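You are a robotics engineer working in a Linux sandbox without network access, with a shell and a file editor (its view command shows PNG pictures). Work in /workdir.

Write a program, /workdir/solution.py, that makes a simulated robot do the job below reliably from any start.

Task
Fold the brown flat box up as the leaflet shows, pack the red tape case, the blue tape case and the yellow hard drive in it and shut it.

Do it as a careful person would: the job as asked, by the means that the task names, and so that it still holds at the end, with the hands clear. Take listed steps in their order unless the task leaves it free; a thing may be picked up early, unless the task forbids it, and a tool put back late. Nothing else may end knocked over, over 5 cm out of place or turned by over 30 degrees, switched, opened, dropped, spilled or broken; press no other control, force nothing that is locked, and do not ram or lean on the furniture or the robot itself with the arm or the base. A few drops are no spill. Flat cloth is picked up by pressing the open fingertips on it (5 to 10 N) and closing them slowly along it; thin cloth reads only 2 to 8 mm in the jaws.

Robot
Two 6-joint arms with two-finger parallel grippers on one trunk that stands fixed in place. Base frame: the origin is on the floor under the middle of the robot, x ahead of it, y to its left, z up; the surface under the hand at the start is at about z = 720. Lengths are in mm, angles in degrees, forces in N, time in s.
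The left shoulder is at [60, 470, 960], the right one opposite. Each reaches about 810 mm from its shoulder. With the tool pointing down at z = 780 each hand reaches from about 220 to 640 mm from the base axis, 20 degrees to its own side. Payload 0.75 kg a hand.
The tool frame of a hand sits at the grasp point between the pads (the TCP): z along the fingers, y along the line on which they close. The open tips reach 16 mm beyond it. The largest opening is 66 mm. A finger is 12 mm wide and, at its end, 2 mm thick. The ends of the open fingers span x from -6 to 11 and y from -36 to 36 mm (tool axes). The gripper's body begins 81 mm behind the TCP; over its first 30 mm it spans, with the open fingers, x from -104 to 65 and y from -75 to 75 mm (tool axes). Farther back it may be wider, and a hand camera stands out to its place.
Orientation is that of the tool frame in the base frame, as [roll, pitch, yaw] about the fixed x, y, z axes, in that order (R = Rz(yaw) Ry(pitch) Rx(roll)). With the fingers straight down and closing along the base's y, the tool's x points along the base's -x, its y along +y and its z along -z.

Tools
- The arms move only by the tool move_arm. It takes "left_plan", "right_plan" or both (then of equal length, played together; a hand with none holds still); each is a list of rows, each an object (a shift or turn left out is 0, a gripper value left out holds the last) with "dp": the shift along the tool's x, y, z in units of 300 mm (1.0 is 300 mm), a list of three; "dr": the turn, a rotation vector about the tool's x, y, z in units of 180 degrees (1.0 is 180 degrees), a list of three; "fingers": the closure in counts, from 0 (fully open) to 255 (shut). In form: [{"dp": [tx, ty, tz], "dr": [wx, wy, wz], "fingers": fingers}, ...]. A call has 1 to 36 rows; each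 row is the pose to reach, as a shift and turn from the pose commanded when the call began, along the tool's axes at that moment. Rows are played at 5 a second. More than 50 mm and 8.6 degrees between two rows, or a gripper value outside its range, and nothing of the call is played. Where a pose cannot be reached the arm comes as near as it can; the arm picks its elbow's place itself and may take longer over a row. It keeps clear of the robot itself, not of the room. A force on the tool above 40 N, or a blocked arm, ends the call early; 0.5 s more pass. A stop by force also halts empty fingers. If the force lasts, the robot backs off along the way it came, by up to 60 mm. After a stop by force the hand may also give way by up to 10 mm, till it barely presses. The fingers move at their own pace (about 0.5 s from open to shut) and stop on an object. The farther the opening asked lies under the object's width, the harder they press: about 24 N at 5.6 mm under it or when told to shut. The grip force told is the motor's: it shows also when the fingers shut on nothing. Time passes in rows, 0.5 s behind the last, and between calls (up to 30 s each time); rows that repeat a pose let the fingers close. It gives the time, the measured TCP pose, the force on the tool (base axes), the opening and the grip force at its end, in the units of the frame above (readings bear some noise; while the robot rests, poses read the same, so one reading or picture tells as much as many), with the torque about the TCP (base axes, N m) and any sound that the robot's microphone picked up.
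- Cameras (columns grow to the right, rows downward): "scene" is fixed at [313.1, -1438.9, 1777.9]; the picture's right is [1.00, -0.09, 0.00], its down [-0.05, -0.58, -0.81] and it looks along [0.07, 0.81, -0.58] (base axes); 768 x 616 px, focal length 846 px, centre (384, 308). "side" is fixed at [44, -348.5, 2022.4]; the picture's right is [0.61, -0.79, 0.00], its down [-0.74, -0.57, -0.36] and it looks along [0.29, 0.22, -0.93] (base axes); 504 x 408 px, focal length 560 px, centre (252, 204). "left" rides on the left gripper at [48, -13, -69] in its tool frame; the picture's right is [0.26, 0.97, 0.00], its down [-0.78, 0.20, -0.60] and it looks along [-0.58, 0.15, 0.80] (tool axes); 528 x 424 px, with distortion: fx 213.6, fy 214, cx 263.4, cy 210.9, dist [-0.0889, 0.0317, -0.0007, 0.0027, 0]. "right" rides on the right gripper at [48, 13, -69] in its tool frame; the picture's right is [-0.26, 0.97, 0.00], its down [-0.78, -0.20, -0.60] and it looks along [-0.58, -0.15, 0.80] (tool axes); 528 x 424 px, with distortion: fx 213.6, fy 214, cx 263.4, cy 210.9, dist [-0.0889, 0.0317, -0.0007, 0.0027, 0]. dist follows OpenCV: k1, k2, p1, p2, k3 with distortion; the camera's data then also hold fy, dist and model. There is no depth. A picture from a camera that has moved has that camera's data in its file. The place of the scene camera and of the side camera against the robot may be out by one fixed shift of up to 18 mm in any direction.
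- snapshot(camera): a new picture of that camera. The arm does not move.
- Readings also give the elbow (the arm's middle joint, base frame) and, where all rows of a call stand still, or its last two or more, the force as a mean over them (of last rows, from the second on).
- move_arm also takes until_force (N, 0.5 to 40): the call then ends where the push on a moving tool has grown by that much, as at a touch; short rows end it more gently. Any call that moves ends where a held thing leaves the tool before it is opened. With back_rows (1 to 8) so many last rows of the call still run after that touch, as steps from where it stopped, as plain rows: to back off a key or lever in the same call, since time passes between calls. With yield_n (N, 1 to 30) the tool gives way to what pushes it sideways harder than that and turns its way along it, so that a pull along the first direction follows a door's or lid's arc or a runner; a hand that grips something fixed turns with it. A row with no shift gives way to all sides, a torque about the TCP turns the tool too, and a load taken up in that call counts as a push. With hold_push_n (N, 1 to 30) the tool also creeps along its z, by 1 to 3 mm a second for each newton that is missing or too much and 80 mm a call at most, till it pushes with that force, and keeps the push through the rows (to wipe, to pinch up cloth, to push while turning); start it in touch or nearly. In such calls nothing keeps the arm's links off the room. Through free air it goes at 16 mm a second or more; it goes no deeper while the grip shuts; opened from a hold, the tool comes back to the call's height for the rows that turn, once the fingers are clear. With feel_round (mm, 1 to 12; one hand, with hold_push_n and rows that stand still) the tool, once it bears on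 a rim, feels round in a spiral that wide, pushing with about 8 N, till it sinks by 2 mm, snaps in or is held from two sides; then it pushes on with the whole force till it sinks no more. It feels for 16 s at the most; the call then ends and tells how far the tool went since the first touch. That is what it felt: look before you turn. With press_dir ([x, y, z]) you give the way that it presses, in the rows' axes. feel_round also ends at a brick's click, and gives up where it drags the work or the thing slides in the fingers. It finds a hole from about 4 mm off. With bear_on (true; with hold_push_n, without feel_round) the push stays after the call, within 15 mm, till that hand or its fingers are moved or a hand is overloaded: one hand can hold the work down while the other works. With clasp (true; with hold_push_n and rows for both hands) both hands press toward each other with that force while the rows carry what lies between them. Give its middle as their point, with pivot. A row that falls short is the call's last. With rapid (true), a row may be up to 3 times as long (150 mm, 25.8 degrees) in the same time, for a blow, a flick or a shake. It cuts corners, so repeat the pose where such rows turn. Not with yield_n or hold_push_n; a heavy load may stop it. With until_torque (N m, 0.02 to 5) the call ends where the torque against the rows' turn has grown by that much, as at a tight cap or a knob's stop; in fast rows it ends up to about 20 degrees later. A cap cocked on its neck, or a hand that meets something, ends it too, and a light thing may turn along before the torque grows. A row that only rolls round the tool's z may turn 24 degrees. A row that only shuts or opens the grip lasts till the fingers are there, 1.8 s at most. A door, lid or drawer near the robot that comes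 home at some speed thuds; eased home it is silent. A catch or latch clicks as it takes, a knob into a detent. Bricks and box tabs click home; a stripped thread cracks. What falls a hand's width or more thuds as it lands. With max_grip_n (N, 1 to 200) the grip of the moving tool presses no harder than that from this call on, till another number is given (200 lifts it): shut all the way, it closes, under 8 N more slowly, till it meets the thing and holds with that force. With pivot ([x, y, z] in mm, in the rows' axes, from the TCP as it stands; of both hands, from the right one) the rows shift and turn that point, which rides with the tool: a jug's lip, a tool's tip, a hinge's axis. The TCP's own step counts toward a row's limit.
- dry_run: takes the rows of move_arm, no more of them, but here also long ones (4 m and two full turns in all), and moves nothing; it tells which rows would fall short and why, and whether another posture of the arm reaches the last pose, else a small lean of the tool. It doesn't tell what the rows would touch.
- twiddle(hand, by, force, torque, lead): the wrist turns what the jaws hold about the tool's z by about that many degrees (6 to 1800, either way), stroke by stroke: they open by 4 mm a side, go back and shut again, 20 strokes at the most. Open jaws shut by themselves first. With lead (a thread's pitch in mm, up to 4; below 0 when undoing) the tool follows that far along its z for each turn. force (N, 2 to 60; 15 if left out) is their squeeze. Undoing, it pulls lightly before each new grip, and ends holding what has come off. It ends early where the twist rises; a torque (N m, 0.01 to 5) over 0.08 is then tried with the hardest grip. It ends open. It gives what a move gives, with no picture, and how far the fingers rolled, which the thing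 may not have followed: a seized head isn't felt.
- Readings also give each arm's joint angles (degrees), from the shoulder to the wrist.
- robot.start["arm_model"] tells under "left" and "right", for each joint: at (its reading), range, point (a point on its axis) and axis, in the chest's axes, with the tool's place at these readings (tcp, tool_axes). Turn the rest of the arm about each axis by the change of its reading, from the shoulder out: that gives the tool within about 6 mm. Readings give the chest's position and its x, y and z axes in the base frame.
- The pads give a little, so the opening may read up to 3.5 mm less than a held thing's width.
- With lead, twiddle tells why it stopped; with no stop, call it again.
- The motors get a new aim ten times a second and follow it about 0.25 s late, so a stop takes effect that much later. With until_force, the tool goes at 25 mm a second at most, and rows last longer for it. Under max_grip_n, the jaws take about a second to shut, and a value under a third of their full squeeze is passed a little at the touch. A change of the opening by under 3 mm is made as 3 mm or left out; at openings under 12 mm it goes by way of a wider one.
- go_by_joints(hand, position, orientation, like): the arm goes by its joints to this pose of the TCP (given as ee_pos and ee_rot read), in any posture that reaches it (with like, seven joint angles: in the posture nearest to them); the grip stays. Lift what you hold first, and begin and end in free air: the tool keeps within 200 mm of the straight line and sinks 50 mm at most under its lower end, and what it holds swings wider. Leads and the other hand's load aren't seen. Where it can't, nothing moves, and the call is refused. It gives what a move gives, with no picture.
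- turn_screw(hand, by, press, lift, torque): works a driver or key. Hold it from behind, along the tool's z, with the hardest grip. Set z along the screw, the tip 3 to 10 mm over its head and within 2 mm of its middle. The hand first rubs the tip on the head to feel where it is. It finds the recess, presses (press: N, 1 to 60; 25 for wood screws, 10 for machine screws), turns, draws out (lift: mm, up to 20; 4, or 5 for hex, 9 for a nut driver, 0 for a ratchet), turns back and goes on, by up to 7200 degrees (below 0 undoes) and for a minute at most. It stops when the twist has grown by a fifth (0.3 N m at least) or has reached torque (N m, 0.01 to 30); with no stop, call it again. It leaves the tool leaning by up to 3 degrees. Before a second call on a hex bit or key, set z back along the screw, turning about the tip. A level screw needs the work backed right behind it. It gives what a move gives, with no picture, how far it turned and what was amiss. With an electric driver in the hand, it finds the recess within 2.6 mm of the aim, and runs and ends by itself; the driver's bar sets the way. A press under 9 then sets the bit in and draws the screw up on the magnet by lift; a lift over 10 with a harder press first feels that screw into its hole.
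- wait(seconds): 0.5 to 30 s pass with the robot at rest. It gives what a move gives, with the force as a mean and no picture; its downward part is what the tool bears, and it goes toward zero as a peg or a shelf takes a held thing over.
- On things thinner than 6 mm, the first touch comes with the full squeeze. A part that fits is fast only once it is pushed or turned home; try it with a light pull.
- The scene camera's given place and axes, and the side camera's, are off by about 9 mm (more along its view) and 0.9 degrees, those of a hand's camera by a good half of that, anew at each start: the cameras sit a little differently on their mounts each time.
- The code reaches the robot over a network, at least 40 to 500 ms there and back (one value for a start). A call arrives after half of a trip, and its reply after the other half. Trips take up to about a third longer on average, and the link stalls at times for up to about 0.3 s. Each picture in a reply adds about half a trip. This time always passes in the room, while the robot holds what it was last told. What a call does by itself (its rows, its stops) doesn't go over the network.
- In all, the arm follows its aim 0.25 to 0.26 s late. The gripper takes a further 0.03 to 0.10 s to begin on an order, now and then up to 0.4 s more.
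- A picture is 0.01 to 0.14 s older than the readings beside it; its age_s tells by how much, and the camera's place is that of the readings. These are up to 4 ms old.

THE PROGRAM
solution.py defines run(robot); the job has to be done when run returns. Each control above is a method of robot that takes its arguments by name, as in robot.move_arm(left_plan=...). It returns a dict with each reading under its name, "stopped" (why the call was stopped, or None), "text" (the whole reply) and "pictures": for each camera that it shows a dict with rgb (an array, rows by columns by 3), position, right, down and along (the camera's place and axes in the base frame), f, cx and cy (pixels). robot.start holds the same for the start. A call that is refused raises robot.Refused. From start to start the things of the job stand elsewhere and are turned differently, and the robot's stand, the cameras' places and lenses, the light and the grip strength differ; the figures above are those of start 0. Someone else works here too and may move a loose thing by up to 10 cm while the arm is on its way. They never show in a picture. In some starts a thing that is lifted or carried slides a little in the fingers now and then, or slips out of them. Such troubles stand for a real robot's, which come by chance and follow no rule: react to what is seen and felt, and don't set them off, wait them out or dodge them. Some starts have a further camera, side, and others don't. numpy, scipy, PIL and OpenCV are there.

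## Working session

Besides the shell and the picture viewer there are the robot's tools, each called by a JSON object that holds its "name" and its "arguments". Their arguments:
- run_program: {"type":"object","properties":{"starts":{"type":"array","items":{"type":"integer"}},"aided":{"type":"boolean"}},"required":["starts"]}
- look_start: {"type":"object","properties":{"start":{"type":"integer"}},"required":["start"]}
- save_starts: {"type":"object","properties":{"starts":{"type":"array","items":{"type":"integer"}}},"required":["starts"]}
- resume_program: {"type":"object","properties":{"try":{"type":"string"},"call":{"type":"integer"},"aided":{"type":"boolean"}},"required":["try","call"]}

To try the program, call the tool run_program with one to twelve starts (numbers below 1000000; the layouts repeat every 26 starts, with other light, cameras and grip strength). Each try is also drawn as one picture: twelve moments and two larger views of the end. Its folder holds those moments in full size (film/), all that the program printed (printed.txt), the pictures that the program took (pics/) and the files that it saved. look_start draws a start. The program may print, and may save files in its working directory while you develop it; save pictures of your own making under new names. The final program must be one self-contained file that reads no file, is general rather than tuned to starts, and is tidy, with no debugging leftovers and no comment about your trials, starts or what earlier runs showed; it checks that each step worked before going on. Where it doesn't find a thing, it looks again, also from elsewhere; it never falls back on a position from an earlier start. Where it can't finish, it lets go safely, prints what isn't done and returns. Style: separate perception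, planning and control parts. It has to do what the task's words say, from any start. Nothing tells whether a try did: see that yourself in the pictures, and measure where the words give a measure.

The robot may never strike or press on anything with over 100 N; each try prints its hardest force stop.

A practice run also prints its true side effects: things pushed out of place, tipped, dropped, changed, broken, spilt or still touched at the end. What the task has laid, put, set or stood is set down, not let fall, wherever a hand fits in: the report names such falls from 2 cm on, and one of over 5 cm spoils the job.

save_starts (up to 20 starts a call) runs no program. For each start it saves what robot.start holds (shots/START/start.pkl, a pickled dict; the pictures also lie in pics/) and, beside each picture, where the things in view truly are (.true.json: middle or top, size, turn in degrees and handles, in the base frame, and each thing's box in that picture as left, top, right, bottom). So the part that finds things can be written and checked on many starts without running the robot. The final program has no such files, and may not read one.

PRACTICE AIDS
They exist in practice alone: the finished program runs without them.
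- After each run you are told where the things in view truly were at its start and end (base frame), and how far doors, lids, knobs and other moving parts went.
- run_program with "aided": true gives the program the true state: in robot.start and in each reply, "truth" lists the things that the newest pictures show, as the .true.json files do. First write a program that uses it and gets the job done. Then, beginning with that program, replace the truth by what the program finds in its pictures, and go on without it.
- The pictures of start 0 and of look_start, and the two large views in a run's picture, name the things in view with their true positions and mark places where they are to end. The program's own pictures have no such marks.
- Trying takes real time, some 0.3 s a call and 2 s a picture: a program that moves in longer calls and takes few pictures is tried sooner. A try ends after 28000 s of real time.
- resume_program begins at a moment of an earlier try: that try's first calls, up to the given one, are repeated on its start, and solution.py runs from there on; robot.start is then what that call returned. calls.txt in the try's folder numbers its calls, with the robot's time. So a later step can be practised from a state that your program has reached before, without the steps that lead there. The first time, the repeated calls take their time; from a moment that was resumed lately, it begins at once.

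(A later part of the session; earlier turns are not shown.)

```bash
cd /workdir; cat src/00_head.py src/10_geometry.py src/30_box.py
```

```text
"""Folds a flat mailer box up, packs three things in it and shuts it, with two soft arms.

The file has five parts: models (geometry, arms, box), perception, planning, control, and the job.
Lengths are in mm, angles in degrees, forces in N.
"""
import copy
import functools
import heapq
import itertools
import re
from dataclasses import dataclass, field, replace
from typing import NamedTuple

import cv2
import numpy as np
from scipy.ndimage import maximum_filter
from scipy.optimize import least_squares
from scipy.spatial.distance import cdist
from scipy.spatial.transform import Rotation


class Mishap(Exception):
    """A step did not go as planned; it may be tried again after a fresh look."""


class Stuck(Exception):
    """The job cannot go on."""
# ======================================================================================================
# Models: geometry
# ======================================================================================================

TABLE = 720.0
TABLE_EDGE = 205.0
UP = np.array([0.0, 0.0, 1.0])


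def sin(angle):
    return np.sin(np.radians(angle))


def cos(angle):
    return np.cos(np.radians(angle))


def atan2(y, x):
    return np.degrees(np.arctan2(y, x))


def wrap(angle, period=360.0):
    return (angle + period / 2) % period - period / 2


def heading(angle):
    return np.array([cos(angle), sin(angle)])


def unit(v):
    return np.asarray(v, float) / np.linalg.norm(v)


def _turn(angle, i, j):
    R = np.zeros((*np.shape(angle), 3, 3))
    R[..., i, i] = R[..., j, j] = cos(angle)
    R[..., j, i] = sin(angle)
    R[..., i, j], R[..., 3 - i - j, 3 - i - j] = -R[..., j, i], 1
    return R


def rx(angle):
    return _turn(angle, 1, 2)


def ry(angle):
    return _turn(angle, 2, 0)


def rz(angle):
    return _turn(angle, 0, 1)


def rotvec(R):
    return np.degrees(Rotation.from_matrix(R).as_rotvec())


def from_rotvec(v):
    return cv2.Rodrigues(np.radians(np.asarray(v, float)))[0]


def axes(z, y):
    """The rotation with this z axis and a y axis as near as can be to y."""
    z = unit(z)
    y = unit(y - z * (z @ y))
    return np.column_stack([np.cross(y, z), y, z])


def pose(p=(0, 0, 0), R=None):
    T = np.eye(4)
    T[:3, 3] = p
    if R is not None:
        T[:3, :3] = R
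    return T


def inv(T):
    return pose(-T[:3, :3].T @ T[:3, 3], T[:3, :3].T)


def apply(T, points):
    return np.asarray(points, float) @ T[:3, :3].T + T[:3, 3]


def shift_of(x):
    """The pose for six numbers: a shift and a rotation vector."""
    return pose(x[:3], from_rotvec(x[3:6]))


def numbers_of(T):
    return np.concatenate([T[:3, 3], rotvec(T[:3, :3])])


def blend(A, B, t):
    return pose(A[:3, 3] + (B[:3, 3] - A[:3, 3]) * t, A[:3, :3] @ from_rotvec(rotvec(A[:3, :3].T @ B[:3, :3]) * t))


def apart(A, B):
    """Distance and angle between two poses."""
    cosine = (np.sum(A[:3, :3] * B[:3, :3]) - 1) / 2
    return np.linalg.norm(A[:3, 3] - B[:3, 3]), np.degrees(np.arccos(np.clip(cosine, -1, 1)))


def raised(T, height):
    return pose(UP * height) @ T


def lying(place, z=TABLE):
    """The pose of something that lies level at a place (x, y, yaw)."""
    return pose([place[0], place[1], z], rz(place[2]))


def place_of(T):
    return np.array([T[0, 3], T[1, 3], atan2(T[1, 0], T[0, 0])])


def grid(xs, ys, zs):
    return np.array(list(itertools.product(xs, ys, zs)), float)


def inside(polygon, points):
    x, y = points[..., 0], points[..., 1]
    hit = np.zeros(x.shape, bool)
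    for (x0, y0), (x1, y1) in zip(polygon, np.roll(polygon, -1, 0)):
        if y0 != y1:
            hit ^= ((y0 > y) != (y1 > y)) & (x < x0 + (y - y0) * (x1 - x0) / (y1 - y0))
    return hit


class Block(NamedTuple):
    """A cuboid: the pose of its middle and its half sizes."""
    pose: np.ndarray
    half: np.ndarray

    @property
    def corners(self):
        return apply(self.pose, grid(*[(-1, 1)] * 3) * self.half)

    def distance(self, points):
        x, y, z = np.moveaxis(np.abs((points - self.pose[:3, 3]) @ self.pose[:3, :3]) - self.half, -1, 0)
        outside = np.sqrt(np.maximum(x, 0) ** 2 + np.maximum(y, 0) ** 2 + np.maximum(z, 0) ** 2)
        return outside + np.minimum(np.maximum(np.maximum(x, y), z), 0)
# ======================================================================================================
# Models: the box and the scene
# ======================================================================================================

CARD = 3.0


class Panel(NamedTuple):
    """A panel of the blank, in the box's frame: origin under the floor's middle, y toward the lid."""
    parent: str
    hinge: tuple            # a point of its crease
    axis: tuple             # folding up turns it about this direction
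    outline: np.ndarray     # anticlockwise, as it lies in the flat blank


def _panels():
    mirrored = lambda half: [(-x, y) for x, y in reversed(half)]
    whole = lambda half: np.array(half + mirrored(half), float)
    panels = {
        "floor": Panel("", (0, 0), (1, 0), whole([(101.5, -76.5), (101.5, 76.5)])),
        "front": Panel("floor", (0, -76.5), (-1, 0), whole([(102.8, -119.4), (102.8, -76.5)])),
        "top": Panel("front", (0, -119.4), (-1, 0), whole([(99.1, -126.3), (99.5, -119.4)])),
        "inner": Panel("top", (0, -126.3), (-1, 0), whole([(39.5, -167), (40, -169.9), (73, -169.9), (73.5, -167),
                                                           (96.3, -167), (99.1, -126.3)])),
        "back": Panel("floor", (0, 76.5), (1, 0), whole([(102.8, 76.5), (102.8, 119.6)])),
        "lid": Panel("back", (0, 119.6), (1, 0), whole([(97, 119.6), (97, 262.5)])),
        "tuck": Panel("lid", (0, 262.5), (1, 0), whole([(92.5, 262.5), (81, 299.2)])),
    }
    side = [(101.5, -73.2), (145, -73.2), (145, 73.2), (101.5, 73.2)]
    front_ear = [(105, -73.2), (105, -128.7), (132.8, -128.7), (143.1, -109), (143.1, -73.2)]
    back_ear = [(105, 73.2), (143.1, 73.2), (143.1, 104.7), (133.2, 124.7), (105, 124.7)]
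    wing = [(97, 125.5), (104.5, 127.6), (111.2, 131.8), (117.6, 138.6), (123.3, 147.1), (128.4, 156),
            (132.6, 165.6), (132.6, 244.1), (97, 257.8)]
    for sign, name in ((1, "right"), (-1, "left")):
        own = lambda half: np.array(half if sign > 0 else mirrored(half), float)
        panels[name + " side"] = Panel("floor", (sign * 101.5, 0), (0, -sign), own(side))
        panels[name + " front ear"] = Panel(name + " side", (0, -73.2), (-1, 0), own(front_ear))
        panels[name + " back ear"] = Panel(name + " side", (0, 73.2), (1, 0), own(back_ear))
        panels[name + " wing"] = Panel("lid", (sign * 97, 0), (0, -sign), own(wing))
    return panels


PANELS = _panels()
CREASES = [name for name in PANELS if name != "floor"]
EARS = [name for name in PANELS if name.endswith("ear")]
WALLS = ("left side", "right side", "front", "inner")
WALL = 44.5                 # height of the standing walls
TAB = 2.9                   # so far the tabs stand out from the inner wall


def carried_by(*creases):
    """The panels that move when these creases bend."""
    names = []
    for name in CREASES:
        if name in creases or PANELS[name].parent in names:
            names.append(name)
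    return names


def crease_frame(name, along=0.0):
    """A frame under a crease of the flat blank: x out over the flap, y along the crease, z up."""
    panel = PANELS[name]
    y = -np.array([*panel.axis, 0.0])
    return pose(np.array([*panel.hinge, 0.0]) + np.abs(y) * along, np.column_stack([np.cross(y, UP), y, UP]))


def flap_length(name):
    """From a crease to the free edge of its flap. The wall top is taken together with the inner wall."""
    frame = crease_frame(name)
    outline = PANELS["inner" if name == "top" else name].outline
    return ((outline - frame[:2, 3]) @ frame[:2, 0]).max() - TAB * (name == "top")


def panel_poses(angles):
    """For each panel, the move that takes it from the flat blank to where it is folded."""
    poses = {"floor": np.eye(4)}
    for name in CREASES:
        panel = PANELS[name]
        point = np.array([*panel.hinge, CARD / 2])
        R = from_rotvec(np.array([*panel.axis, 0.0]) * angles[name])
        poses[name] = poses[panel.parent] @ pose(point - R @ point, R)
    return poses


ITEM_SIZES = {"red tape case": (79.0, 54.0, 16.0), "blue tape case": (79.0, 54.0, 16.0),
              "yellow hard drive": (90.0, 48.0, 16.0)}


def item_block(name, foot):
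    """The block of an item, from the pose of the middle of its underside."""
    half = np.array(ITEM_SIZES[name]) / 2
    return Block(foot @ pose(UP * half[2]), half)


class Clutter(NamedTuple):
    """The low things on the table, as a map of the distance to the nearest of them."""
    corner: np.ndarray
    room: np.ndarray
    PITCH, HEIGHT = 2.5, 13.0

    def distance(self, points):
        cells = np.clip((points[..., :2] - self.corner) / self.PITCH + 0.5, 0, np.array(self.room.shape) - 1).astype(int)
        return np.hypot(self.room[cells[..., 0], cells[..., 1]], np.maximum(points[..., 2] - TABLE - self.HEIGHT, 0))


@dataclass
class Scene:
    """What is known of the things on the table."""
    box: np.ndarray = field(default_factory=lambda: np.eye(4))
    angles: dict = field(default_factory=lambda: dict.fromkeys(CREASES, 0.0))
    items: dict = field(default_factory=dict)       # name: pose of the middle of its underside
    packed: list = field(default_factory=list)
    bystanders: dict = field(default_factory=dict)  # name: block or map of something that has to stay where it is

    def bend(self, name):
        """The angle of a flap. The two creases of the narrow wall top count as one."""
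        return self.angles[name] + self.angles["inner"] * (name == "top")

    def panel_blocks(self, names):
        poses, blocks = panel_poses(self.angles), []
        for name in names:
            low, high = PANELS[name].outline.min(0), PANELS[name].outline.max(0)
            blocks.append(Block(self.box @ poses[name] @ pose([*(low + high) / 2, CARD / 2]),
                                np.array([*(high - low) / 2, CARD / 2])))
        return blocks

    def move_box(self, box):
        for name in self.packed:
            self.items[name] = box @ inv(self.box) @ self.items[name]
        self.box = box

    def pose_of(self, item=None):
        return self.box if item is None else self.items[item]

    def obstacles(self):
        loose = {name: item_block(name, T) for name, T in self.items.items() if name not in self.packed}
        return {**self.bystanders, **loose}
```

```bash
cd /workdir; cat src/40_views.py src/42_shapes.py
```

```text
# ======================================================================================================
# Perception: pictures, and two ways to find a known shape in them
# ======================================================================================================

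def ramp(x, low, high):
    return np.clip((x - low) / (high - low), 0, 1)


class View:
    """A picture freed of distortion, the pose of its camera, and maps (0 to 1) of what its pixels look like."""

    def __init__(self, name, picture, camera, grey):
        self.name, self.camera = name, camera
        self.slack = np.repeat([1.5, 0.35] if name in SIDES else [1.2, 0.03], 3)     # how well that pose is known
        distortion, self.centre = np.array(picture.get("dist", np.zeros(5))), np.array([picture["cx"], picture["cy"]]) - 0.5
        self.focal = picture["f"] * (0.94 if distortion.any() else 1.0)
        lens = lambda fx, fy: np.array([[fx, 0, self.centre[0]], [0, fy, self.centre[1]], [0, 0, 1]])
        rgba = np.dstack([picture["rgb"], np.ones(picture["rgb"].shape[:2])]).astype("f4")
        rgba = cv2.undistort(rgba, lens(picture["f"], picture.get("fy", picture["f"])), distortion, None, lens(self.focal, self.focal))
        red, green, blue, filled = cv2.split(cv2.GaussianBlur(rgba, (0, 0), 0.8))
        self.known = cv2.erode((filled > 0.99).astype("f4"), np.ones((5, 5)), borderValue=0)
        self.light, self.lit = 0.6 * red + 0.4 * green, ramp(np.maximum(red, blue), 22, 45)
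        self.tint = np.log(np.dstack([(red + 6) / (green + 6), (green + 6) / (blue + 6)])) - np.float32(grey)
        x, y = cv2.split(self.tint)
        self.colours = {"red": ramp(x - 1.2 * np.abs(y), 0.12, 0.35) * self.lit,
                        "blue": ramp(-x - y, 0.16, 0.4) * ramp(-y, 0.05, 0.15) * self.lit,
                        "yellow": ramp(y - 1.6 * np.abs(x), 0.22, 0.42) * self.lit}
        self.card = ramp(0.5 * x + 0.87 * y, 0.07, 0.17) * ramp(y - 0.35 * x, 0, 0.08) * (1 - self.colours["yellow"]) * self.lit
        level = np.percentile(self.light[self.card > 0.8], 70) if (self.card > 0.8).sum() > 500 else 190.0
        self.white = ramp(self.light / level, 0.75, 0.95) * ramp(np.hypot(x, y), 0.16, 0.1)
        self.foreign = cv2.dilate(np.max([self.white, *self.colours.values()], 0), np.ones((3, 3)))
        self.hide([], 0)

    def pixels(self, local):
        """Where points, given in the camera's frame, lie in the picture."""
        return local[..., :2] * (self.focal / np.maximum(local[..., 2:], 1e-3)) + self.centre

    def project(self, points):
        return self.pixels(apply(inv(self.camera), points))

    def sample(self, image, pixels):
        """The values of a map at some pixels; zero outside the picture."""
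        rows = np.clip(pixels, -9, 9999).astype("f4").reshape(len(pixels), -1, 2) if pixels.size else None
        return np.zeros(pixels.shape[:-1]) if rows is None else cv2.remap(image, rows, None, cv2.INTER_LINEAR).reshape(pixels.shape[:-1])

    def hide(self, solids, margin):
        """Marks as unknown what lies behind the convex hulls of some sets of points, with a margin in pixels."""
        free = np.ones(self.known.shape, "u1")
        for points in solids:
            local = apply(inv(self.camera), points)
            front, behind = local[local[:, 2] > 8][:, None], local[local[:, 2] <= 8]
            if len(front):
                cuts = front + (behind - front) * (front[..., 2:] - 8) / (front[..., 2:] - behind[:, 2:])
                pixels = self.pixels(np.vstack([front[:, 0], cuts.reshape(-1, 3)]))
                cv2.fillConvexPoly(free, cv2.convexHull(pixels.round().astype("i4")), 0)
        self.known = self.known * cv2.erode(free, cv2.getStructuringElement(cv2.MORPH_ELLIPSE, (2 * margin + 1,) * 2))
        self.plain = self.known * ramp(self.foreign, 0.8, 0.5)      # either the box or what it stands on
        self.bare = self.plain * (self.lit - self.card)

    def slopes(self, image, pixels, normals, offsets):
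        """How a map falls across some edges, at several distances from them; and its mean there."""
        across = np.concatenate([offsets[:1] - [1, 0.5], offsets, offsets[-1:] + [0.5, 1]])
        places = pixels[:, None] + across[:, None] * normals[:, None]
        along = 2 * normals[:, None, ::-1] * [1, -1]
        profile = sum(self.sample(image, places + k * along) for k in (-1, 0, 1)) / 3
        return profile[:, :-4] - profile[:, 4:], (profile[:, :-4] + profile[:, 4:]) / 2


class Probe(NamedTuple):
    """Points that ride on a thing, and the map of a view that tells how well each pixel suits them."""
    view: View
    points: np.ndarray
    suits: np.ndarray


def search(probes, middle, spans, steps, play=0):
    """The level place (x, y, yaw) near a middle at which the probes collect the most, and how much that is.

    The views may disagree on the place by 'play' steps.
    """
    xs, ys, yaws = (m + np.arange(-(span // step), span // step + 1) * step for m, span, step in zip(middle, spans, steps))
    shifts, totals = grid(xs, ys, [TABLE]).reshape(len(xs), len(ys), 3), {}
    for view, points, suits in probes:
        moved = apply(inv(view.camera), shifts).reshape(-1, 1, 3).astype("f4")
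        for row, yaw in zip(totals.setdefault(view, np.zeros((len(yaws), len(moved)))), yaws if len(points) else ()):
            row += view.sample(suits, view.pixels(moved + (points @ rz(yaw).T @ view.camera[:3, :3]).astype("f4"))).sum(1)
    totals = np.reshape(list(totals.values()), (-1, len(yaws), len(xs), len(ys)))
    total = (0.2 * totals + 0.8 * maximum_filter(totals, (1, 1, 2 * play + 1, 2 * play + 1))).sum(0)
    turn, i, j = np.unravel_index(total.argmax(), total.shape)
    return np.array([*shifts[i, j, :2], yaws[turn]]), total.max()


class Edges(NamedTuple):
    """The points of a thing's edges that a camera sees, in the frames of the thing's parts.

    Each has three places: on the edge, a little farther along it with the outside to the right, and across the rim.
    """
    part: np.ndarray
    places: np.ndarray

    def at(self, poses):
        T = poses[self.part]
        return self.places @ T[:, :3, :3].transpose(0, 2, 1) + T[:, None, :3, 3]

    def drawn(self, view, poses):
        """In a picture: their pixels, their outward normals, their lengths, and the widths of their rims."""
        pixels, onward, beyond = view.project(self.at(poses)).transpose(1, 0, 2)
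        lengths = np.linalg.norm(onward - pixels, axis=1) + 1e-9
        normals = (onward - pixels)[:, ::-1] * [-1, 1] / lengths[:, None]
        return pixels, normals, lengths, np.maximum(((beyond - pixels) * normals).sum(1), 0)


class Fit(NamedTuple):
    x: np.ndarray
    cameras: list               # the corrected pose of each view's camera
    information: np.ndarray     # of the pictures, on x and then on each camera's six numbers
    spread: np.ndarray          # how well x is known
    found: int                  # edge points that agree with the pictures
    sought: int


def match(shape, view, x, reach):
    """The visible edges of a shape, and for each the edge of the picture that lies within a reach (mm) of it."""
    poses = shape.poses(x)
    edges = shape.edges(poses, view)
    pixels, normals, lengths, rims = edges.drawn(view, poses)
    scale = view.focal / np.maximum(apply(inv(view.camera), edges.at(poses)[:, 0])[:, 2], 30)
    reaches = np.clip(reach * scale, 2.0, 30.0)
    offsets = np.arange(-np.ceil(reaches.max(initial=2)), np.ceil(reaches.max(initial=2)) + 0.1, 0.5)
    strength = shape.strength(view, pixels, normals, rims, offsets)
    rows, best = np.arange(len(pixels)), (strength * ramp(np.abs(offsets) / reaches[:, None], 1.6, 0.4)).argmax(1)
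    before, peak, after = (strength[rows, np.clip(best + k, 0, len(offsets) - 1)] for k in (-1, 0, 1))
    offset = offsets[best] + np.clip((before - after) / np.minimum(before - 2 * peak + after, -1e-6), -2, 2) / 4
    noise = np.hypot(np.hypot(0.3, 0.35 * scale), (reaches - 2) / 4)
    return edges, pixels + offset[:, None] * normals, normals, ramp(peak, 0.25, 1) * np.minimum(lengths / 3, 1), noise


def fit(shape, views, x, spread, reaches):
    """Moves the numbers x of a shape, and each camera a little, until the shape's edges lie on those in the views."""
    count, views = len(x), [copy.copy(view) for view in views]
    given, prior = [view.camera for view in views], np.concatenate([spread] + [view.slack for view in views]) ** -2.0
    change = np.zeros(len(prior))
    for reach in reaches:
        matches = [match(shape, view, x + change[:count], reach) for view in views]
        for _ in range(3):
            here, *nudged = (shape.poses(x + change[:count] + step) for step in np.vstack([np.zeros(count), np.eye(count) * 0.01]))
            H, pull, found = np.zeros((len(prior), len(prior))), prior * change, 0
            for index, (view, (edges, aims, normals, weights, noise)) in enumerate(zip(views, matches)):
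                points, J = edges.at(here)[:, 0], np.zeros((len(aims), len(prior)))
                local = apply(inv(view.camera), points)
                error = ((view.pixels(local) - aims) * normals).sum(1) / noise
                slope = np.column_stack([normals, -(normals * local[:, :2]).sum(1) / local[:, 2]]) * (view.focal / local[:, 2] / noise)[:, None]
                for column, poses in enumerate(nudged):
                    J[:, column] = ((edges.at(poses)[:, 0] - points) @ view.camera[:3, :3] * slope).sum(1) / 0.01
                J[:, count + 6 * index:][:, :6] = -np.hstack([slope, np.radians(np.cross(local, slope))])
                share = weights / (1 + (error / 1.5) ** 2) / 8      # neighbouring points err together
                H, pull = H + J.T @ (J * share[:, None]), pull + J.T @ (share * error)
                found += int(((np.abs(error) < 2.5) & (weights > 0.2)).sum())
            change -= np.linalg.solve(H + np.diag(prior), pull)
            for view, camera, shift in zip(views, given, change[count:].reshape(-1, 6)):
                view.camera = camera @ shift_of(shift)
    return Fit(x + change[:count], [view.camera for view in views], H, np.diag(np.linalg.inv(H + np.diag(prior)))[:count] ** 0.5,
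               found, sum(len(aims) for _, aims, *_ in matches))
# ======================================================================================================
# Perception: how the box and the other things look
# ======================================================================================================

NAMES = list(PANELS)
CHART_CORNER = np.array([-160, -190])


def _chart():
    """For each square millimetre of the flat blank, the index of its panel, or -1."""
    cells = grid(range(320), range(510), [0])[:, :2] + CHART_CORNER + 0.5
    return np.max([np.where(inside(PANELS[name].outline, cells), index, -1) for index, name in enumerate(NAMES)], 0).reshape(320, 510)


CHART = _chart()


def panel_at(points):
    cells = np.clip(points[..., :2] - CHART_CORNER, 0, np.array(CHART.shape) - 1).astype(int)
    return CHART[cells[..., 0], cells[..., 1]]


def along_outline(outline, pitch):
    """Points along a polygon, and its direction there."""
    legs = [(a, b, int(np.linalg.norm(b - a) / pitch)) for a, b in zip(outline, np.roll(outline, -1, 0))]
    return np.array([[a + (b - a) * (i + 0.5) / n, unit(b - a)] for a, b, n in legs for i in range(n)]).transpose(1, 0, 2)


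def _panel_rims():
    """Points round every panel: its index, the place, the direction, and the panel whose crease it lies on or 0."""
    rims = []
    for index, name in enumerate(NAMES):
        for point, way in zip(*along_outline(PANELS[name].outline, 6)):
            other = panel_at(point + 1.3 * way[::-1] * [1, -1])
            crease = other if PANELS[NAMES[other]].parent == name else index * (PANELS[name].parent == NAMES[other])
            rims.append((index, [*point, 0], [*way, 0], crease * (other >= 0)))
    return [np.array(column) for column in zip(*rims)]


RIM_PANEL, RIM_POINTS, RIM_WAYS, RIM_CREASE = _panel_rims()
RIM_OUT = np.cross(RIM_WAYS, UP)
FACE_POINTS = np.array([point for point in grid(np.arange(-137, 138, 9.8), np.arange(-161, 295, 9.8), [CARD / 2])
                        if len(set(panel_at(point + grid((-2.5, 2.5), (-2.5, 2.5), [0])))) == 1 and panel_at(point) >= 0])
FACE_PANEL = panel_at(FACE_POINTS)


def on_panels(poses, panels, points):
    return np.einsum("nij,nj->ni", poses[panels, :3, :3], points) + poses[panels, :3, 3]


def behind_card(poses, eye, points, farthest=0.999):
    """For each point, whether the line of sight to it passes through a panel."""
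    eyes = np.einsum("pji,pj->pi", poses[:, :3, :3], eye - poses[:, :3, 3])[:, None]
    rays = (points - eye) @ poses[:, :3, :3]
    share = (CARD / 2 - eyes[..., 2]) / np.where(rays[..., 2] == 0, 1e-9, rays[..., 2])
    return ((panel_at(eyes + share[..., None] * rays) == np.arange(len(poses))[:, None]) & (share > 0) & (share < farthest)).any(0)


class BoxShape:
    """The box in pictures. Its numbers are its place and the angles of its creases."""

    def __init__(self, trusted=NAMES):
        self.trusted = np.isin(RIM_PANEL, [NAMES.index(name) for name in trusted])

    @staticmethod
    def numbers(scene):
        return np.array([*place_of(scene.box), *(scene.angles[name] for name in CREASES)])

    @staticmethod
    def poses(x):
        return lying(x[:3]) @ np.array(list(panel_poses(dict(zip(CREASES, x[3:]))).values()))

    def edges(self, poses, view):
        """The edges of the faces that are turned to the camera. A crease shows as an edge once it is bent."""
        eye, parents = view.camera[:3, 3], [NAMES.index(PANELS[name].parent or name) for name in NAMES]
        bends = np.degrees(np.arccos(np.clip((poses[:, :3, 2] * poses[parents, :3, 2]).sum(1), -1, 1)))[RIM_CREASE]
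        upper = (((eye - poses[:, :3, 3]) * poses[:, :3, 2]).sum(1) > CARD / 2)[RIM_PANEL, None]
        near = RIM_POINTS + UP * CARD * upper - RIM_OUT * np.minimum(bends, 90)[:, None] / 60 * np.where(upper, 1, -0.5)
        beyond = near - UP * CARD * np.where(upper, 1, -1) * (RIM_CREASE == 0)[:, None]
        chosen = np.flatnonzero(self.trusted & ((RIM_CREASE == 0) | (bends > 25)))
        points = on_panels(poses, RIM_PANEL[chosen], (near - RIM_OUT)[chosen])
        shown = view.sample(view.plain, view.project(points)) > 0.9
        chosen = chosen[shown][~behind_card(poses, eye, points[shown])]
        return Edges(RIM_PANEL[chosen], np.stack([near, near + RIM_WAYS * np.where(upper, 3, -3), beyond], 1)[chosen])

    @staticmethod
    def strength(view, pixels, normals, rims, offsets):
        """The rim of corrugated card is dark: the light falls at its inner side, and may rise again at its outer one."""
        fall, inner = view.slopes(view.light, pixels, normals, offsets)
        drop, outer = view.slopes(view.light, pixels + rims[:, None] * normals, normals, offsets)
        return (np.maximum(fall, 0) + np.maximum(-drop, 0)) / ((inner + outer).mean(1, keepdims=True) / 2 + 15) / 0.16

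    def agreement(self, x, views):
        """How strongly the views speak for the trusted panels being as x has them."""
        poses, total = self.poses(x), 0.0
        chosen = np.isin(FACE_PANEL, RIM_PANEL[self.trusted])
        faces = on_panels(poses, FACE_PANEL[chosen], FACE_POINTS[chosen])
        for view in views:
            pixels, normals, lengths, rims = self.edges(poses, view).drawn(view, poses)
            strength = self.strength(view, pixels, normals, rims, np.arange(-1, 1.1, 0.5) if view.name in SIDES else np.arange(-0.5, 0.6, 0.5))
            _, cell, sharing = np.unique((pixels // 3) @ [1, 4096], return_inverse=True, return_counts=True)
            total += (ramp(strength.max(1), 0.2, 1) - 0.4) @ (np.minimum(lengths / 2, 1) / sharing[cell])
            total -= 0.7 * view.sample(view.bare, view.project(faces)).sum()
        return total

    def probes(self, x, views, margin):
        """Points on the card have to look like card, and those beside its outline must not."""
        poses, home, probes = self.poses(x), inv(lying(x[:3])), []
        rim = np.flatnonzero(self.trusted)[::3]
        inner, outer = (on_panels(poses, RIM_PANEL[rim], (RIM_POINTS + UP * CARD / 2 + RIM_OUT * out)[rim]) for out in (-margin, margin))
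        for view in views:
            within, beside = (behind_card(poses, view.camera[:3, 3], points, np.inf) for points in (inner, outer))
            probes += [Probe(view, apply(home, inner[within & ~beside]), view.card * view.plain - view.bare),
                       Probe(view, apply(home, inner[within & beside][::3]), -2 * view.bare),
                       Probe(view, apply(home, outer[~beside]), -view.card * view.plain)]
        return probes


def find_box(shape, views, x, spans):
    """The numbers of the box after a search for its place, within some spans of where x has it, and their score."""
    place, _ = search(shape.probes(x, views, 9), x[:3], spans, (9, 9, 4))
    x = np.concatenate([place, x[3:]])
    place, total = search(shape.probes(x, views, 3.5), place, (9, 9, 5), (3, 3, 1.25))
    return np.concatenate([place, x[3:]]), total


def seen_by(views, found):
    """The views with their cameras where a fit has put them."""
    views = [copy.copy(view) for view in views]
    for view, camera in zip(views, found.cameras):
        view.camera = camera
    return views


def locate_box(views, x, trusted):
    """The fit of the trusted panels to the views, near where x has the box or else farther off. None if there is none."""
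    shape, spread = BoxShape(trusted), np.array([20, 20, 5] + [2] * len(CREASES))
    for spans in (None, (27, 27, 8), (135, 135, 40)):
        start = find_box(shape, views, x, spans)[0] if spans else x
        found = fit(shape, views, start, spread, (8, 4, 2))
        if found.found > max(40, 0.6 * found.sought) and (spans or np.abs(found.x - x)[:3].max() < 4):
            return found
    return None


def scan_crease(views, x, name, panels, span, doubt):
    """The angle of a crease at which the views agree best with some panels, and its lead over any other peak.

    It lies within a span of the angle in x, and leaving that by more than the doubt has a small cost.
    """
    shape, index = BoxShape(panels), 3 + CREASES.index(name)
    angles = x[index] + np.arange(-(span // 4), span // 4 + 1) * 4.0
    angles = angles[(angles > (-64 if name in EARS else -6)) & (angles < 128)]
    scores = np.array([shape.agreement(np.where(np.arange(len(x)) == index, angle, x), views) for angle in angles])
    scores = np.convolve(np.pad(scores, 1, "edge"), [0.2, 0.6, 0.2], "valid") - np.log1p(((angles - x[index]) / doubt) ** 2)
    best = scores.argmax()
    return angles[best], scores[best] - scores[np.abs(angles - angles[best]) > 18].max(initial=-99)


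def read_creases(views, x, touched):
    """The numbers x with the angles that the views show, and the least lead among the touched creases."""
    x, leads = x.copy(), {}
    moved = [name for name in carried_by(*touched) if name in touched or name in EARS]
    for name in moved + [name for name in CREASES if name not in moved] + moved * (len(moved) > 1):
        first = name in moved and name not in leads
        panels = [name] if first and name.endswith("side") else carried_by(name)
        x[3 + CREASES.index(name)], leads[name] = scan_crease(views, x, name, panels, *((180, 25) if name in moved else (24, 4)))
    return x, min((leads[name] for name in touched), default=99)


def plate_probes(view, outline, lay, margin, face, beside):
    """Probes for a flat face: points within its outline and points beside it, laid in place by a pose."""
    points, ways = (np.pad(part, ((0, 0), (0, 1))) for part in along_outline(outline, outline.max() / 5))
    out = np.cross(ways, UP) * margin
    return [Probe(view, apply(lay, np.vstack([points - out, points[::2] * 0.5])), face * view.known),
            Probe(view, apply(lay, points + out), beside * view.known)]


def rectangle(length, width):
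    return np.array([[1, -1], [1, 1], [-1, 1], [-1, -1]]) * [length / 2, width / 2]


class ItemShape:
    """An item in pictures. Its numbers are its place, the height of its underside, and two tilts."""

    def __init__(self, name, panels):
        self.colour, self.size, self.panels = name.split()[0], np.array(ITEM_SIZES[name]), panels
        self.top = grid(np.linspace(-0.45, 0.45, 9), np.linspace(-0.45, 0.45, 7), [1]) * self.size

    @staticmethod
    def poses(x):
        return (lying(x[:3], x[3]) @ pose(R=ry(x[4]) @ rx(x[5])))[None]

    def look(self, view):
        return np.maximum(view.colours[self.colour], view.white)

    def edges(self, poses, view):
        """Its outline against what lies behind: the foot of the sides that face the camera, the top of the others."""
        points, ways = (np.pad(part, ((0, 0), (0, 1))) for part in along_outline(rectangle(*self.size[:2]), 4))
        eye = view.camera[:3, 3]
        averted = ((apply(inv(poses[0]), eye) - points) * np.cross(ways, UP)).sum(1) < 0
        points = points + UP * self.size[2] * averted[:, None]
        there = apply(poses[0], points)
        chosen = (view.sample(view.known, view.project(there)) > 0.9) & ~behind_card(self.panels, eye, there)
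        return Edges(np.zeros(chosen.sum(), int), np.stack([points, points + 3 * ways, points], 1)[chosen])

    def strength(self, view, pixels, normals, rims, offsets):
        return view.slopes(self.look(view), pixels, normals, offsets)[0] / 0.45

    def probes(self, views, margin):
        probes = []
        for view in views:
            colour = view.colours[self.colour]
            face = colour + 0.3 * view.white - 0.6 * view.lit * (1 - self.look(view))
            probes += plate_probes(view, rectangle(*self.size[:2]), pose(UP * 22), margin, face, -colour)
        return probes


LEAFLET = (420.0, 297.0)
LEAFLET_LAY = pose(R=rx(60)) @ pose([0, LEAFLET[1] / 2, 0])     # it leans back from its lower edge, toward +y


def find_leaflet(views, near):
    """The block of the bright leaflet that stands on the table; None if no view shows it."""
    def probes(margin):
        return [probe for view in views for bright in [view.light * (1 - 0.5 * view.card) / 255]
                for probe in plate_probes(view, rectangle(*LEAFLET), LEAFLET_LAY, margin, bright - 0.3, 0.3 - np.maximum(bright, 0.3))]

    place, _ = search(probes(25), [near[0] + 150, near[1], -90], (260, 400, 100), (20, 20, 10))
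    place, _ = search(probes(10), place, (24, 24, 10), (6, 6, 2))
    place, total = search(probes(4), place, (6, 6, 2), (2, 2, 0.7))
    half = np.array([LEAFLET[0] / 2 + 4, LEAFLET[1] / 2 + 4, 20])
    return Block(lying(place) @ LEAFLET_LAY @ pose([0, 0, 3 - half[2]]), half) if total > 4 else None


def find_clutter(views, panels):
    """Whatever lies on the grey table beside the box, as the views show it in the main."""
    xs, ys = np.arange(TABLE_EDGE + 30, 820, Clutter.PITCH), np.arange(-760, 560, Clutter.PITCH)
    cells, votes, voters = grid(xs, ys, [TABLE + 6]).reshape(len(xs), len(ys), 3), 0.0, 1e-9
    for view in map(copy.copy, views):
        view.hide([block.corners for block in panels], 4)
        marked = np.maximum(ramp(np.linalg.norm(view.tint, axis=2), 0.17, 0.27) * view.lit, view.white)
        pixels, local = view.project(cells), apply(inv(view.camera), cells)
        weight = view.sample(view.known, pixels) * np.minimum(view.focal * (view.camera[2, 3] - TABLE) / (local ** 2).sum(2), 0.6) ** 2
        votes, voters = votes + weight * cv2.dilate(view.sample(marked, pixels), np.ones((3, 3))), voters + weight
    taken = cv2.morphologyEx((votes > 0.45 * np.maximum(voters, 0.03)).astype("u1"), cv2.MORPH_CLOSE, np.ones((5, 5)))
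    filled = np.zeros_like(taken)
    for outline in cv2.findContours(taken, cv2.RETR_EXTERNAL, cv2.CHAIN_APPROX_SIMPLE)[0]:
        if cv2.contourArea(outline) > 12:
            cv2.fillConvexPoly(filled, cv2.convexHull(outline), 1)
    return Clutter(np.array([xs[0], ys[0]]), cv2.distanceTransform(1 - filled, cv2.DIST_L2, 5) * Clutter.PITCH)
```

```bash
cd /workdir; cat src/45_eyes.py dev/t9.py dev/data.py
```

```text
# ======================================================================================================
# Perception: calibration, and keeping the scene up to date
# ======================================================================================================

def camera_pose(picture):
    u, _, vt = np.linalg.svd(np.array([picture["right"], picture["down"], picture["along"]], float).T)
    return pose(picture["position"], u @ vt)


class Calibration:
    """The joints' offsets and the cameras' mounts, fitted to pictures of the flat blank together with its place."""

    def __init__(self, start):
        self.mounts = {name: (inv(read_pose(start, name)) if name in SIDES else np.eye(4)) @ camera_pose(picture)
                       for name, picture in start["pictures"].items()}
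        self.rows = {key: row for row, key in enumerate([*self.mounts, *(side + " joints" for side in SIDES)])}
        self.spread = np.array([np.repeat([3.5, 0.35] if name in SIDES else [12, 0.7], 3) for name in self.mounts] + [[1.5] * 6] * 2)
        self.errors, self.sightings = np.zeros(self.spread.shape), []

    def offset(self, side):
        return self.errors[self.rows[side + " joints"]]

    def camera(self, name, joints):
        mount = self.mounts[name] @ shift_of(self.errors[self.rows[name]])
        return tool_pose(name, joints[name] + self.offset(name)) @ mount if name in SIDES else mount

    def add(self, name, joints, seen, information):
        """Takes in a camera's pose in the blank's frame, as fitted to one picture."""
        covariance = np.linalg.inv(information + 1e-6 * np.eye(6)) + np.diag(np.repeat([0.5, 0.1] if name in SIDES else [0.3, 0.02], 3) ** 2)
        self.sightings.append((name, joints, seen, np.linalg.cholesky(np.linalg.inv(covariance)).T))

    def solve(self, box):
        """Gives the pose of the blank, from a guess."""
        def misfits(x):
            self.errors = x[3:].reshape(-1, 6)
            return np.concatenate([(self.errors / self.spread).ravel()] + [
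                weight @ numbers_of(inv(lying(x[:3]) @ seen) @ self.camera(name, joints)) for name, joints, seen, weight in self.sightings])

        x = least_squares(misfits, np.concatenate([place_of(box), self.errors.ravel()]), loss="soft_l1", f_scale=2.0).x
        self.errors = x[3:].reshape(-1, 6)
        return lying(x[:3])


class Shot(NamedTuple):
    """A picture, with the read joint angles and openings of both arms."""
    name: str
    picture: dict
    joints: dict
    gaps: dict


class Eyes:
    """Takes pictures and writes what they show into the scene."""

    def __init__(self, rig, scene, start):
        self.rig, self.scene, self.calibration = rig, scene, Calibration(start)
        self.survey = [self.shot(name, picture) for name, picture in start["pictures"].items()]
        self.fixed = [name for name in start["pictures"] if name not in SIDES]
        self.greys = {name: [] for name in start["pictures"]}
        for shot in self.survey:
            self.learn_grey(shot)

    def shot(self, name, picture=None):
        picture, arms = picture or self.rig.picture(name), self.rig.arms
        return Shot(name, picture, {side: arms[side].q for side in SIDES}, {side: arms[side].gap for side in SIDES})

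    def view(self, shot):
        grey = np.median(self.greys[shot.name] or [np.zeros(2)], 0)
        view = View(shot.name, shot.picture, self.calibration.camera(shot.name, shot.joints), grey)
        solids = [block.corners for block in (STAND, self.scene.bystanders.get("leaflet", STAND))]
        for side in SIDES:
            solids += arm_solids(side, shot.joints[side] + self.calibration.offset(side), shot.gaps[side])[:2 if side == shot.name else None]
        view.hide(solids, 9 if shot.name in SIDES else 4)
        return view

    def views_of(self, point):
        """New views from the fixed cameras, and from the hands' cameras that face a point."""
        joints = {side: arm.q for side, arm in self.rig.arms.items()}
        def faces(side):
            local = apply(inv(self.calibration.camera(side, joints)), point)
            return np.linalg.norm(local) < min(1.9 * local[2], 480) and local[1] < 0.5 * local[2]
        return [self.view(self.shot(name)) for name in [*filter(faces, SIDES), *self.fixed]]

    # ---- the first look round

    def begin_survey(self):
        """Forgets the pictures so far, and starts again from new ones."""
        self.survey, self.calibration.sightings = [self.shot(name) for name in self.calibration.mounts], []

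    def learn_grey(self, shot):
        """Notes the tint that a camera gives the table, which is the least warm of the large things on it."""
        view = self.view(shot)
        pixels = view.project(grid(range(230, 700, 10), range(-500, 350, 10), [TABLE]))
        pixels = pixels[view.sample(view.known * view.lit, pixels) > 0.95].astype(int)
        if len(pixels) > 200:
            tints = view.tint[pixels[:, 1], pixels[:, 0]] + np.median(self.greys[shot.name] or [np.zeros(2)], 0)
            self.greys[shot.name].append(np.median(tints[np.argsort(tints.sum(1))][len(tints) // 20:len(tints) * 2 // 5], 0))

    def find_blank(self):
        """Searches the whole table for the flat blank and for the leaflet. Tells whether the blank is there."""
        views, shape, x = [self.view(shot) for shot in self.survey], BoxShape(), BoxShape.numbers(Scene())
        x[:3] = 450, -100, 180
        self.scene.box = lying(search(shape.probes(x, views, 14), x[:3], (220, 400, 180), (15, 15, 7.5), play=2)[0])
        self.find_leaflet()
        seen = [self.calibrate(shot) for shot in self.survey]
        self.find_leaflet()
        return any(seen)

    def find_leaflet(self):
        self.scene.bystanders.pop("leaflet", None)
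        if leaflet := find_leaflet([self.view(shot) for shot in self.survey], place_of(self.scene.box)):
            self.scene.bystanders["leaflet"] = leaflet

    def sight_blank(self, shot):
        """The pose of a picture's camera in the blank's frame, and the fit that gave it."""
        view, shape = self.view(shot), BoxShape()
        x, _ = find_box(shape, [view], BoxShape.numbers(self.scene), (54, 54, 8))
        view.slack = np.repeat([30, 5] if shot.name in SIDES else [20, 1], 3)
        found = fit(shape, [view], x, np.full(len(x), 1e-3), (16, 10, 6, 3, 2))
        return inv(lying(x[:3])) @ found.cameras[0], found

    def calibrate(self, shot):
        """Improves the calibration by a picture of the flat blank. Tells whether the picture showed it."""
        seen, found = self.sight_blank(shot)
        if found.found < max(50, 0.55 * found.sought):
            return False
        self.calibration.add(shot.name, shot.joints, seen, found.information[-6:, -6:])
        self.scene.box = self.calibration.solve(self.scene.box)
        for side, arm in self.rig.arms.items():
            arm.offset = self.calibration.offset(side)
        self.learn_grey(shot)
        return True

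    def calibrate_by(self, *cameras):
        for name in cameras:
            self.survey.append(self.shot(name))
            self.calibrate(self.survey[-1])

    def calibrated(self):
        return all(sum(name == side for name, *_ in self.calibration.sightings) >= 4 for side in SIDES)

    def blank_stayed(self):
        """Whether the blank lies in the same place in all pictures from each fixed camera."""
        for name in self.fixed:
            views, x = [self.view(shot) for shot in self.survey if shot.name == name], BoxShape.numbers(self.scene)
            places = [x[:3] for x, score in (find_box(BoxShape(), [view], x, (110, 110, 24)) for view in views) if score > 25]
            if places and np.ptp(places, axis=0).max() > 7:
                return False
        return True

    def map_table(self):
        """Places the leaflet, the items and the other things from all the pictures of the look round."""
        self.find_leaflet()
        views = [self.view(shot) for shot in self.survey]
        self.scene.bystanders["clutter"] = find_clutter(views, self.scene.panel_blocks(PANELS))
        for name in ITEM_SIZES:
            self.place_item(name, views)

    # ---- the box

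    def check_box(self, views):
        """Measures the box's place. Tells whether the views show it folded as it was."""
        found = locate_box(views, BoxShape.numbers(self.scene), NAMES)
        if found:
            self.scene.move_box(lying(found.x[:3]))
        self.found = found
        return bool(found)

    def study_box(self, views, touched):
        """Measures the box's place and its creases. Tells whether the views leave no doubt about those touched."""
        x = BoxShape.numbers(self.scene)
        found = locate_box(views, x, [name for name in NAMES if name not in carried_by(*touched)]) or locate_box(views, x, NAMES)
        self.found = found
        if not found:
            return False
        x, lead = read_creases(seen_by(views, found), np.concatenate([found.x[:3], x[3:]]), touched)
        found = fit(BoxShape(), views, x, np.array([3, 3, 1] + [6] * len(CREASES)), (4, 2, 2))
        self.scene.move_box(lying(found.x[:3]))
        self.scene.angles.update(zip(CREASES, found.x[3:]))
        self.found, self.lead = found, lead
        return lead > 3

    # ---- the items

    def place_item(self, name, views):
        """Finds an item near where it was, or else anywhere on the table. Tells whether the views show it."""
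        scene, shape = self.scene, ItemShape(name, BoxShape.poses(BoxShape.numbers(self.scene)))
        areas = [(place_of(scene.items[name])[:2], (40, 40))] if name in scene.items else []
        for middle, spans in areas + [((470, -40), (280, 500))]:
            fits = []
            for yaw in (0, 90):
                place, _ = search(shape.probes(views, 7), [*middle, yaw], (*spans, 30), (10, 10, 30))
                place, _ = search(shape.probes(views, 3), place, (12, 12, 24), (3, 3, 4))
                fits.append(fit(shape, views, np.array([*place, TABLE + 7, 0, 0]), np.array([10, 10, 8, 8, 3, 3]), (9, 5, 3, 2)))
            found = max(fits, key=lambda found: 2 * found.found - found.sought)
            colour = max(view.sample(view.colours[shape.colour], view.project(apply(shape.poses(found.x)[0], shape.top))).mean() for view in views)
            if found.found > max(25, 0.55 * found.sought) and colour > 0.15:
                scene.items[name] = shape.poses(found.x)[0]
                within = (np.abs(apply(inv(scene.box), scene.items[name][:3, 3])[:2]) < [100, 75]).all()
                scene.packed[:] = [other for other in scene.packed if other != name] + [name] * bool(within)
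                return True
        return False
"""sequential replay of perception"""
from data import *
def replay(a):
    run,drop=a;E,R=records(run);S=E.scene;out=[];bias=place_of(S.box)-place_of(R[0]['box']);bias[2]=wrap(bias[2]);prev=None
    for r in R:
        if prev:
            S.box=r['scene'].box@inv(prev['box'])@S.box
            for n in CREASES:
                if abs(r['scene'].angles[n]-prev['angles'].get(n,0))>1e-6: S.angles[n]=r['scene'].angles[n]
        prev=r
        if r['kind']=='item': continue
        t=time.process_time();views=[E.view(s) for s in shots_of(r,drop)];E.lead=0;before=BoxShape.numbers(S)
        ok=E.check_box(views) if r['kind']=='check' else E.study_box(views,r['arg']);f=E.found
        err=BoxShape.numbers(S)-truth_x(r);err[:3]=wrap(err[:3]-bias)
        out.append(dict(run=run,call=r['call'],kind=r['kind'],arg=r['arg'] or (),ok=ok,err=err,true=truth_x(r),before=before,lead=E.lead,found=f and (f.found,f.sought),spread=f and f.spread,t=time.process_time()-t,views=''.join(v.name[:2] for v in views)))
        if not ok or np.abs(err[:3]).max()>8 or np.abs(err[3:]).max()>20:
            S.box=lying(place_of(r['box'])+bias);S.angles.update(r['angles'])
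    return out
def line(o):
    e=o['err'];an=' '.join('%s%s=%.0f%+.0f'%('*'*(n in o['arg']),short(n),o['true'][3+i],e[3+i]) for i,n in enumerate(CREASES) if n in o['arg'] or abs(e[3+i])>7 and o['kind']=='study')
    return '%s %d %s %s %s %s %s lead %.0f %s'%(o['run'][9:],o['call'],o['kind'][0],'ok' if o['ok'] else 'NO',o['views'],e[:3],o['found'],o['lead'],an)
if __name__=='__main__':
    drop=('side',)*('-' in sys.argv);runs=[a for a in sys.argv[1:] if a!='-'] or RUNS
    res=sum(mp.Pool(2).map(replay,[(r,drop) for r in runs]),[]);pickle.dump(res,open('/tmp/t9.pkl','wb'))
    for kind in ('check','study'):
        O=[o for o in res if o['kind']==kind];G=[o for o in O if o['ok']];print(kind,len(O),'ok',len(G),'cpu %.1f'%np.mean([o['t'] for o in O]),'pose p50/p95',*np.percentile(np.abs([o['err'][:3] for o in G]),[50,95],axis=0))
    for i,n in enumerate(CREASES):
        e=np.array([o['err'][3+i] for o in res if o['ok'] and n in o['arg']]);print('%s %.1f+-%.1f'%(short(n),np.median(e),e.std()) if len(e) else '',end='; ')
    print()
    for o in [o for o in res if not o['ok'] or np.abs(o['err'][:3]).max()>4.5 or o['kind']=='study' and (np.abs(o['err'][3:]).max()>12 or any(abs(o['err'][3+CREASES.index(n)])>6 for n in o['arg']))][:70]: print(line(o))
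from pv import *
import glob,multiprocessing as mp,os
def records(run):
    H=pickle.load(open(f'/workdir/runs/{run}/s0.pkl','rb'));E=H.eyes;E.__class__=Eyes;E.survey=[];R=[]
    for f in sorted(glob.glob(f'/workdir/runs/{run}/*_shots.pkl')): R+=pickle.load(open(f,'rb'))
    R.sort(key=lambda r:r['call']);return E,R
def shots_of(r,drop=()): return [s._replace(picture={**s.picture,'rgb':cv2.imdecode(s.picture['rgb'],1)}) for s in r['shots'] if s.name not in drop]
def truth_x(r): return np.array([*place_of(r['box']),*(r['angles'].get(n,0) for n in CREASES)])
def draw(shot,view,x,col=(0,255,255),im=None,z=1,shape=None):
    if im is None: im=cv2.resize(rgb_of(shot,view),None,fx=z,fy=z)
    shape=shape or BoxShape();P=shape.poses(x);dots(im,shape.edges(P,view).drawn(view,P)[0],col,z);return im
RUNS=['057_start5']+['058_start%d'%n for n in (0,1,9,13,14,22)]
COL={'left':(255,60,60),'right':(255,0,255),'scene':(60,120,255),'side':(0,200,0),'sum':(255,255,255)}
def curve(A,curves,mark,title,size=(220,130),span=None):
    im=np.zeros((size[1],size[0],3),'u1');X=lambda a:(np.asarray(a)-A[0])/(A[-1]-A[0])*(size[0]-8)+4
    cs={k:c-np.median(c) for k,c in curves.items()};hi=max(c.max() for c in cs.values())+1e-6;lo=max(min(c.min() for c in cs.values()),-hi*.6)
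    cv2.line(im,(int(X(mark)),0),(int(X(mark)),size[1]),(120,120,0))
    for k,c in cs.items(): cv2.polylines(im,[np.c_[X(A),np.clip(size[1]-4-(c-lo)/(hi-lo)*(size[1]-22),0,size[1]-1)].astype('i4')],False,COL[k],1,cv2.LINE_AA)
    cv2.putText(im,'%s %.0f'%(title,hi),(3,12),0,.4,(255,255,0));im[:,-1]=60;im[-1]=60;return im
```

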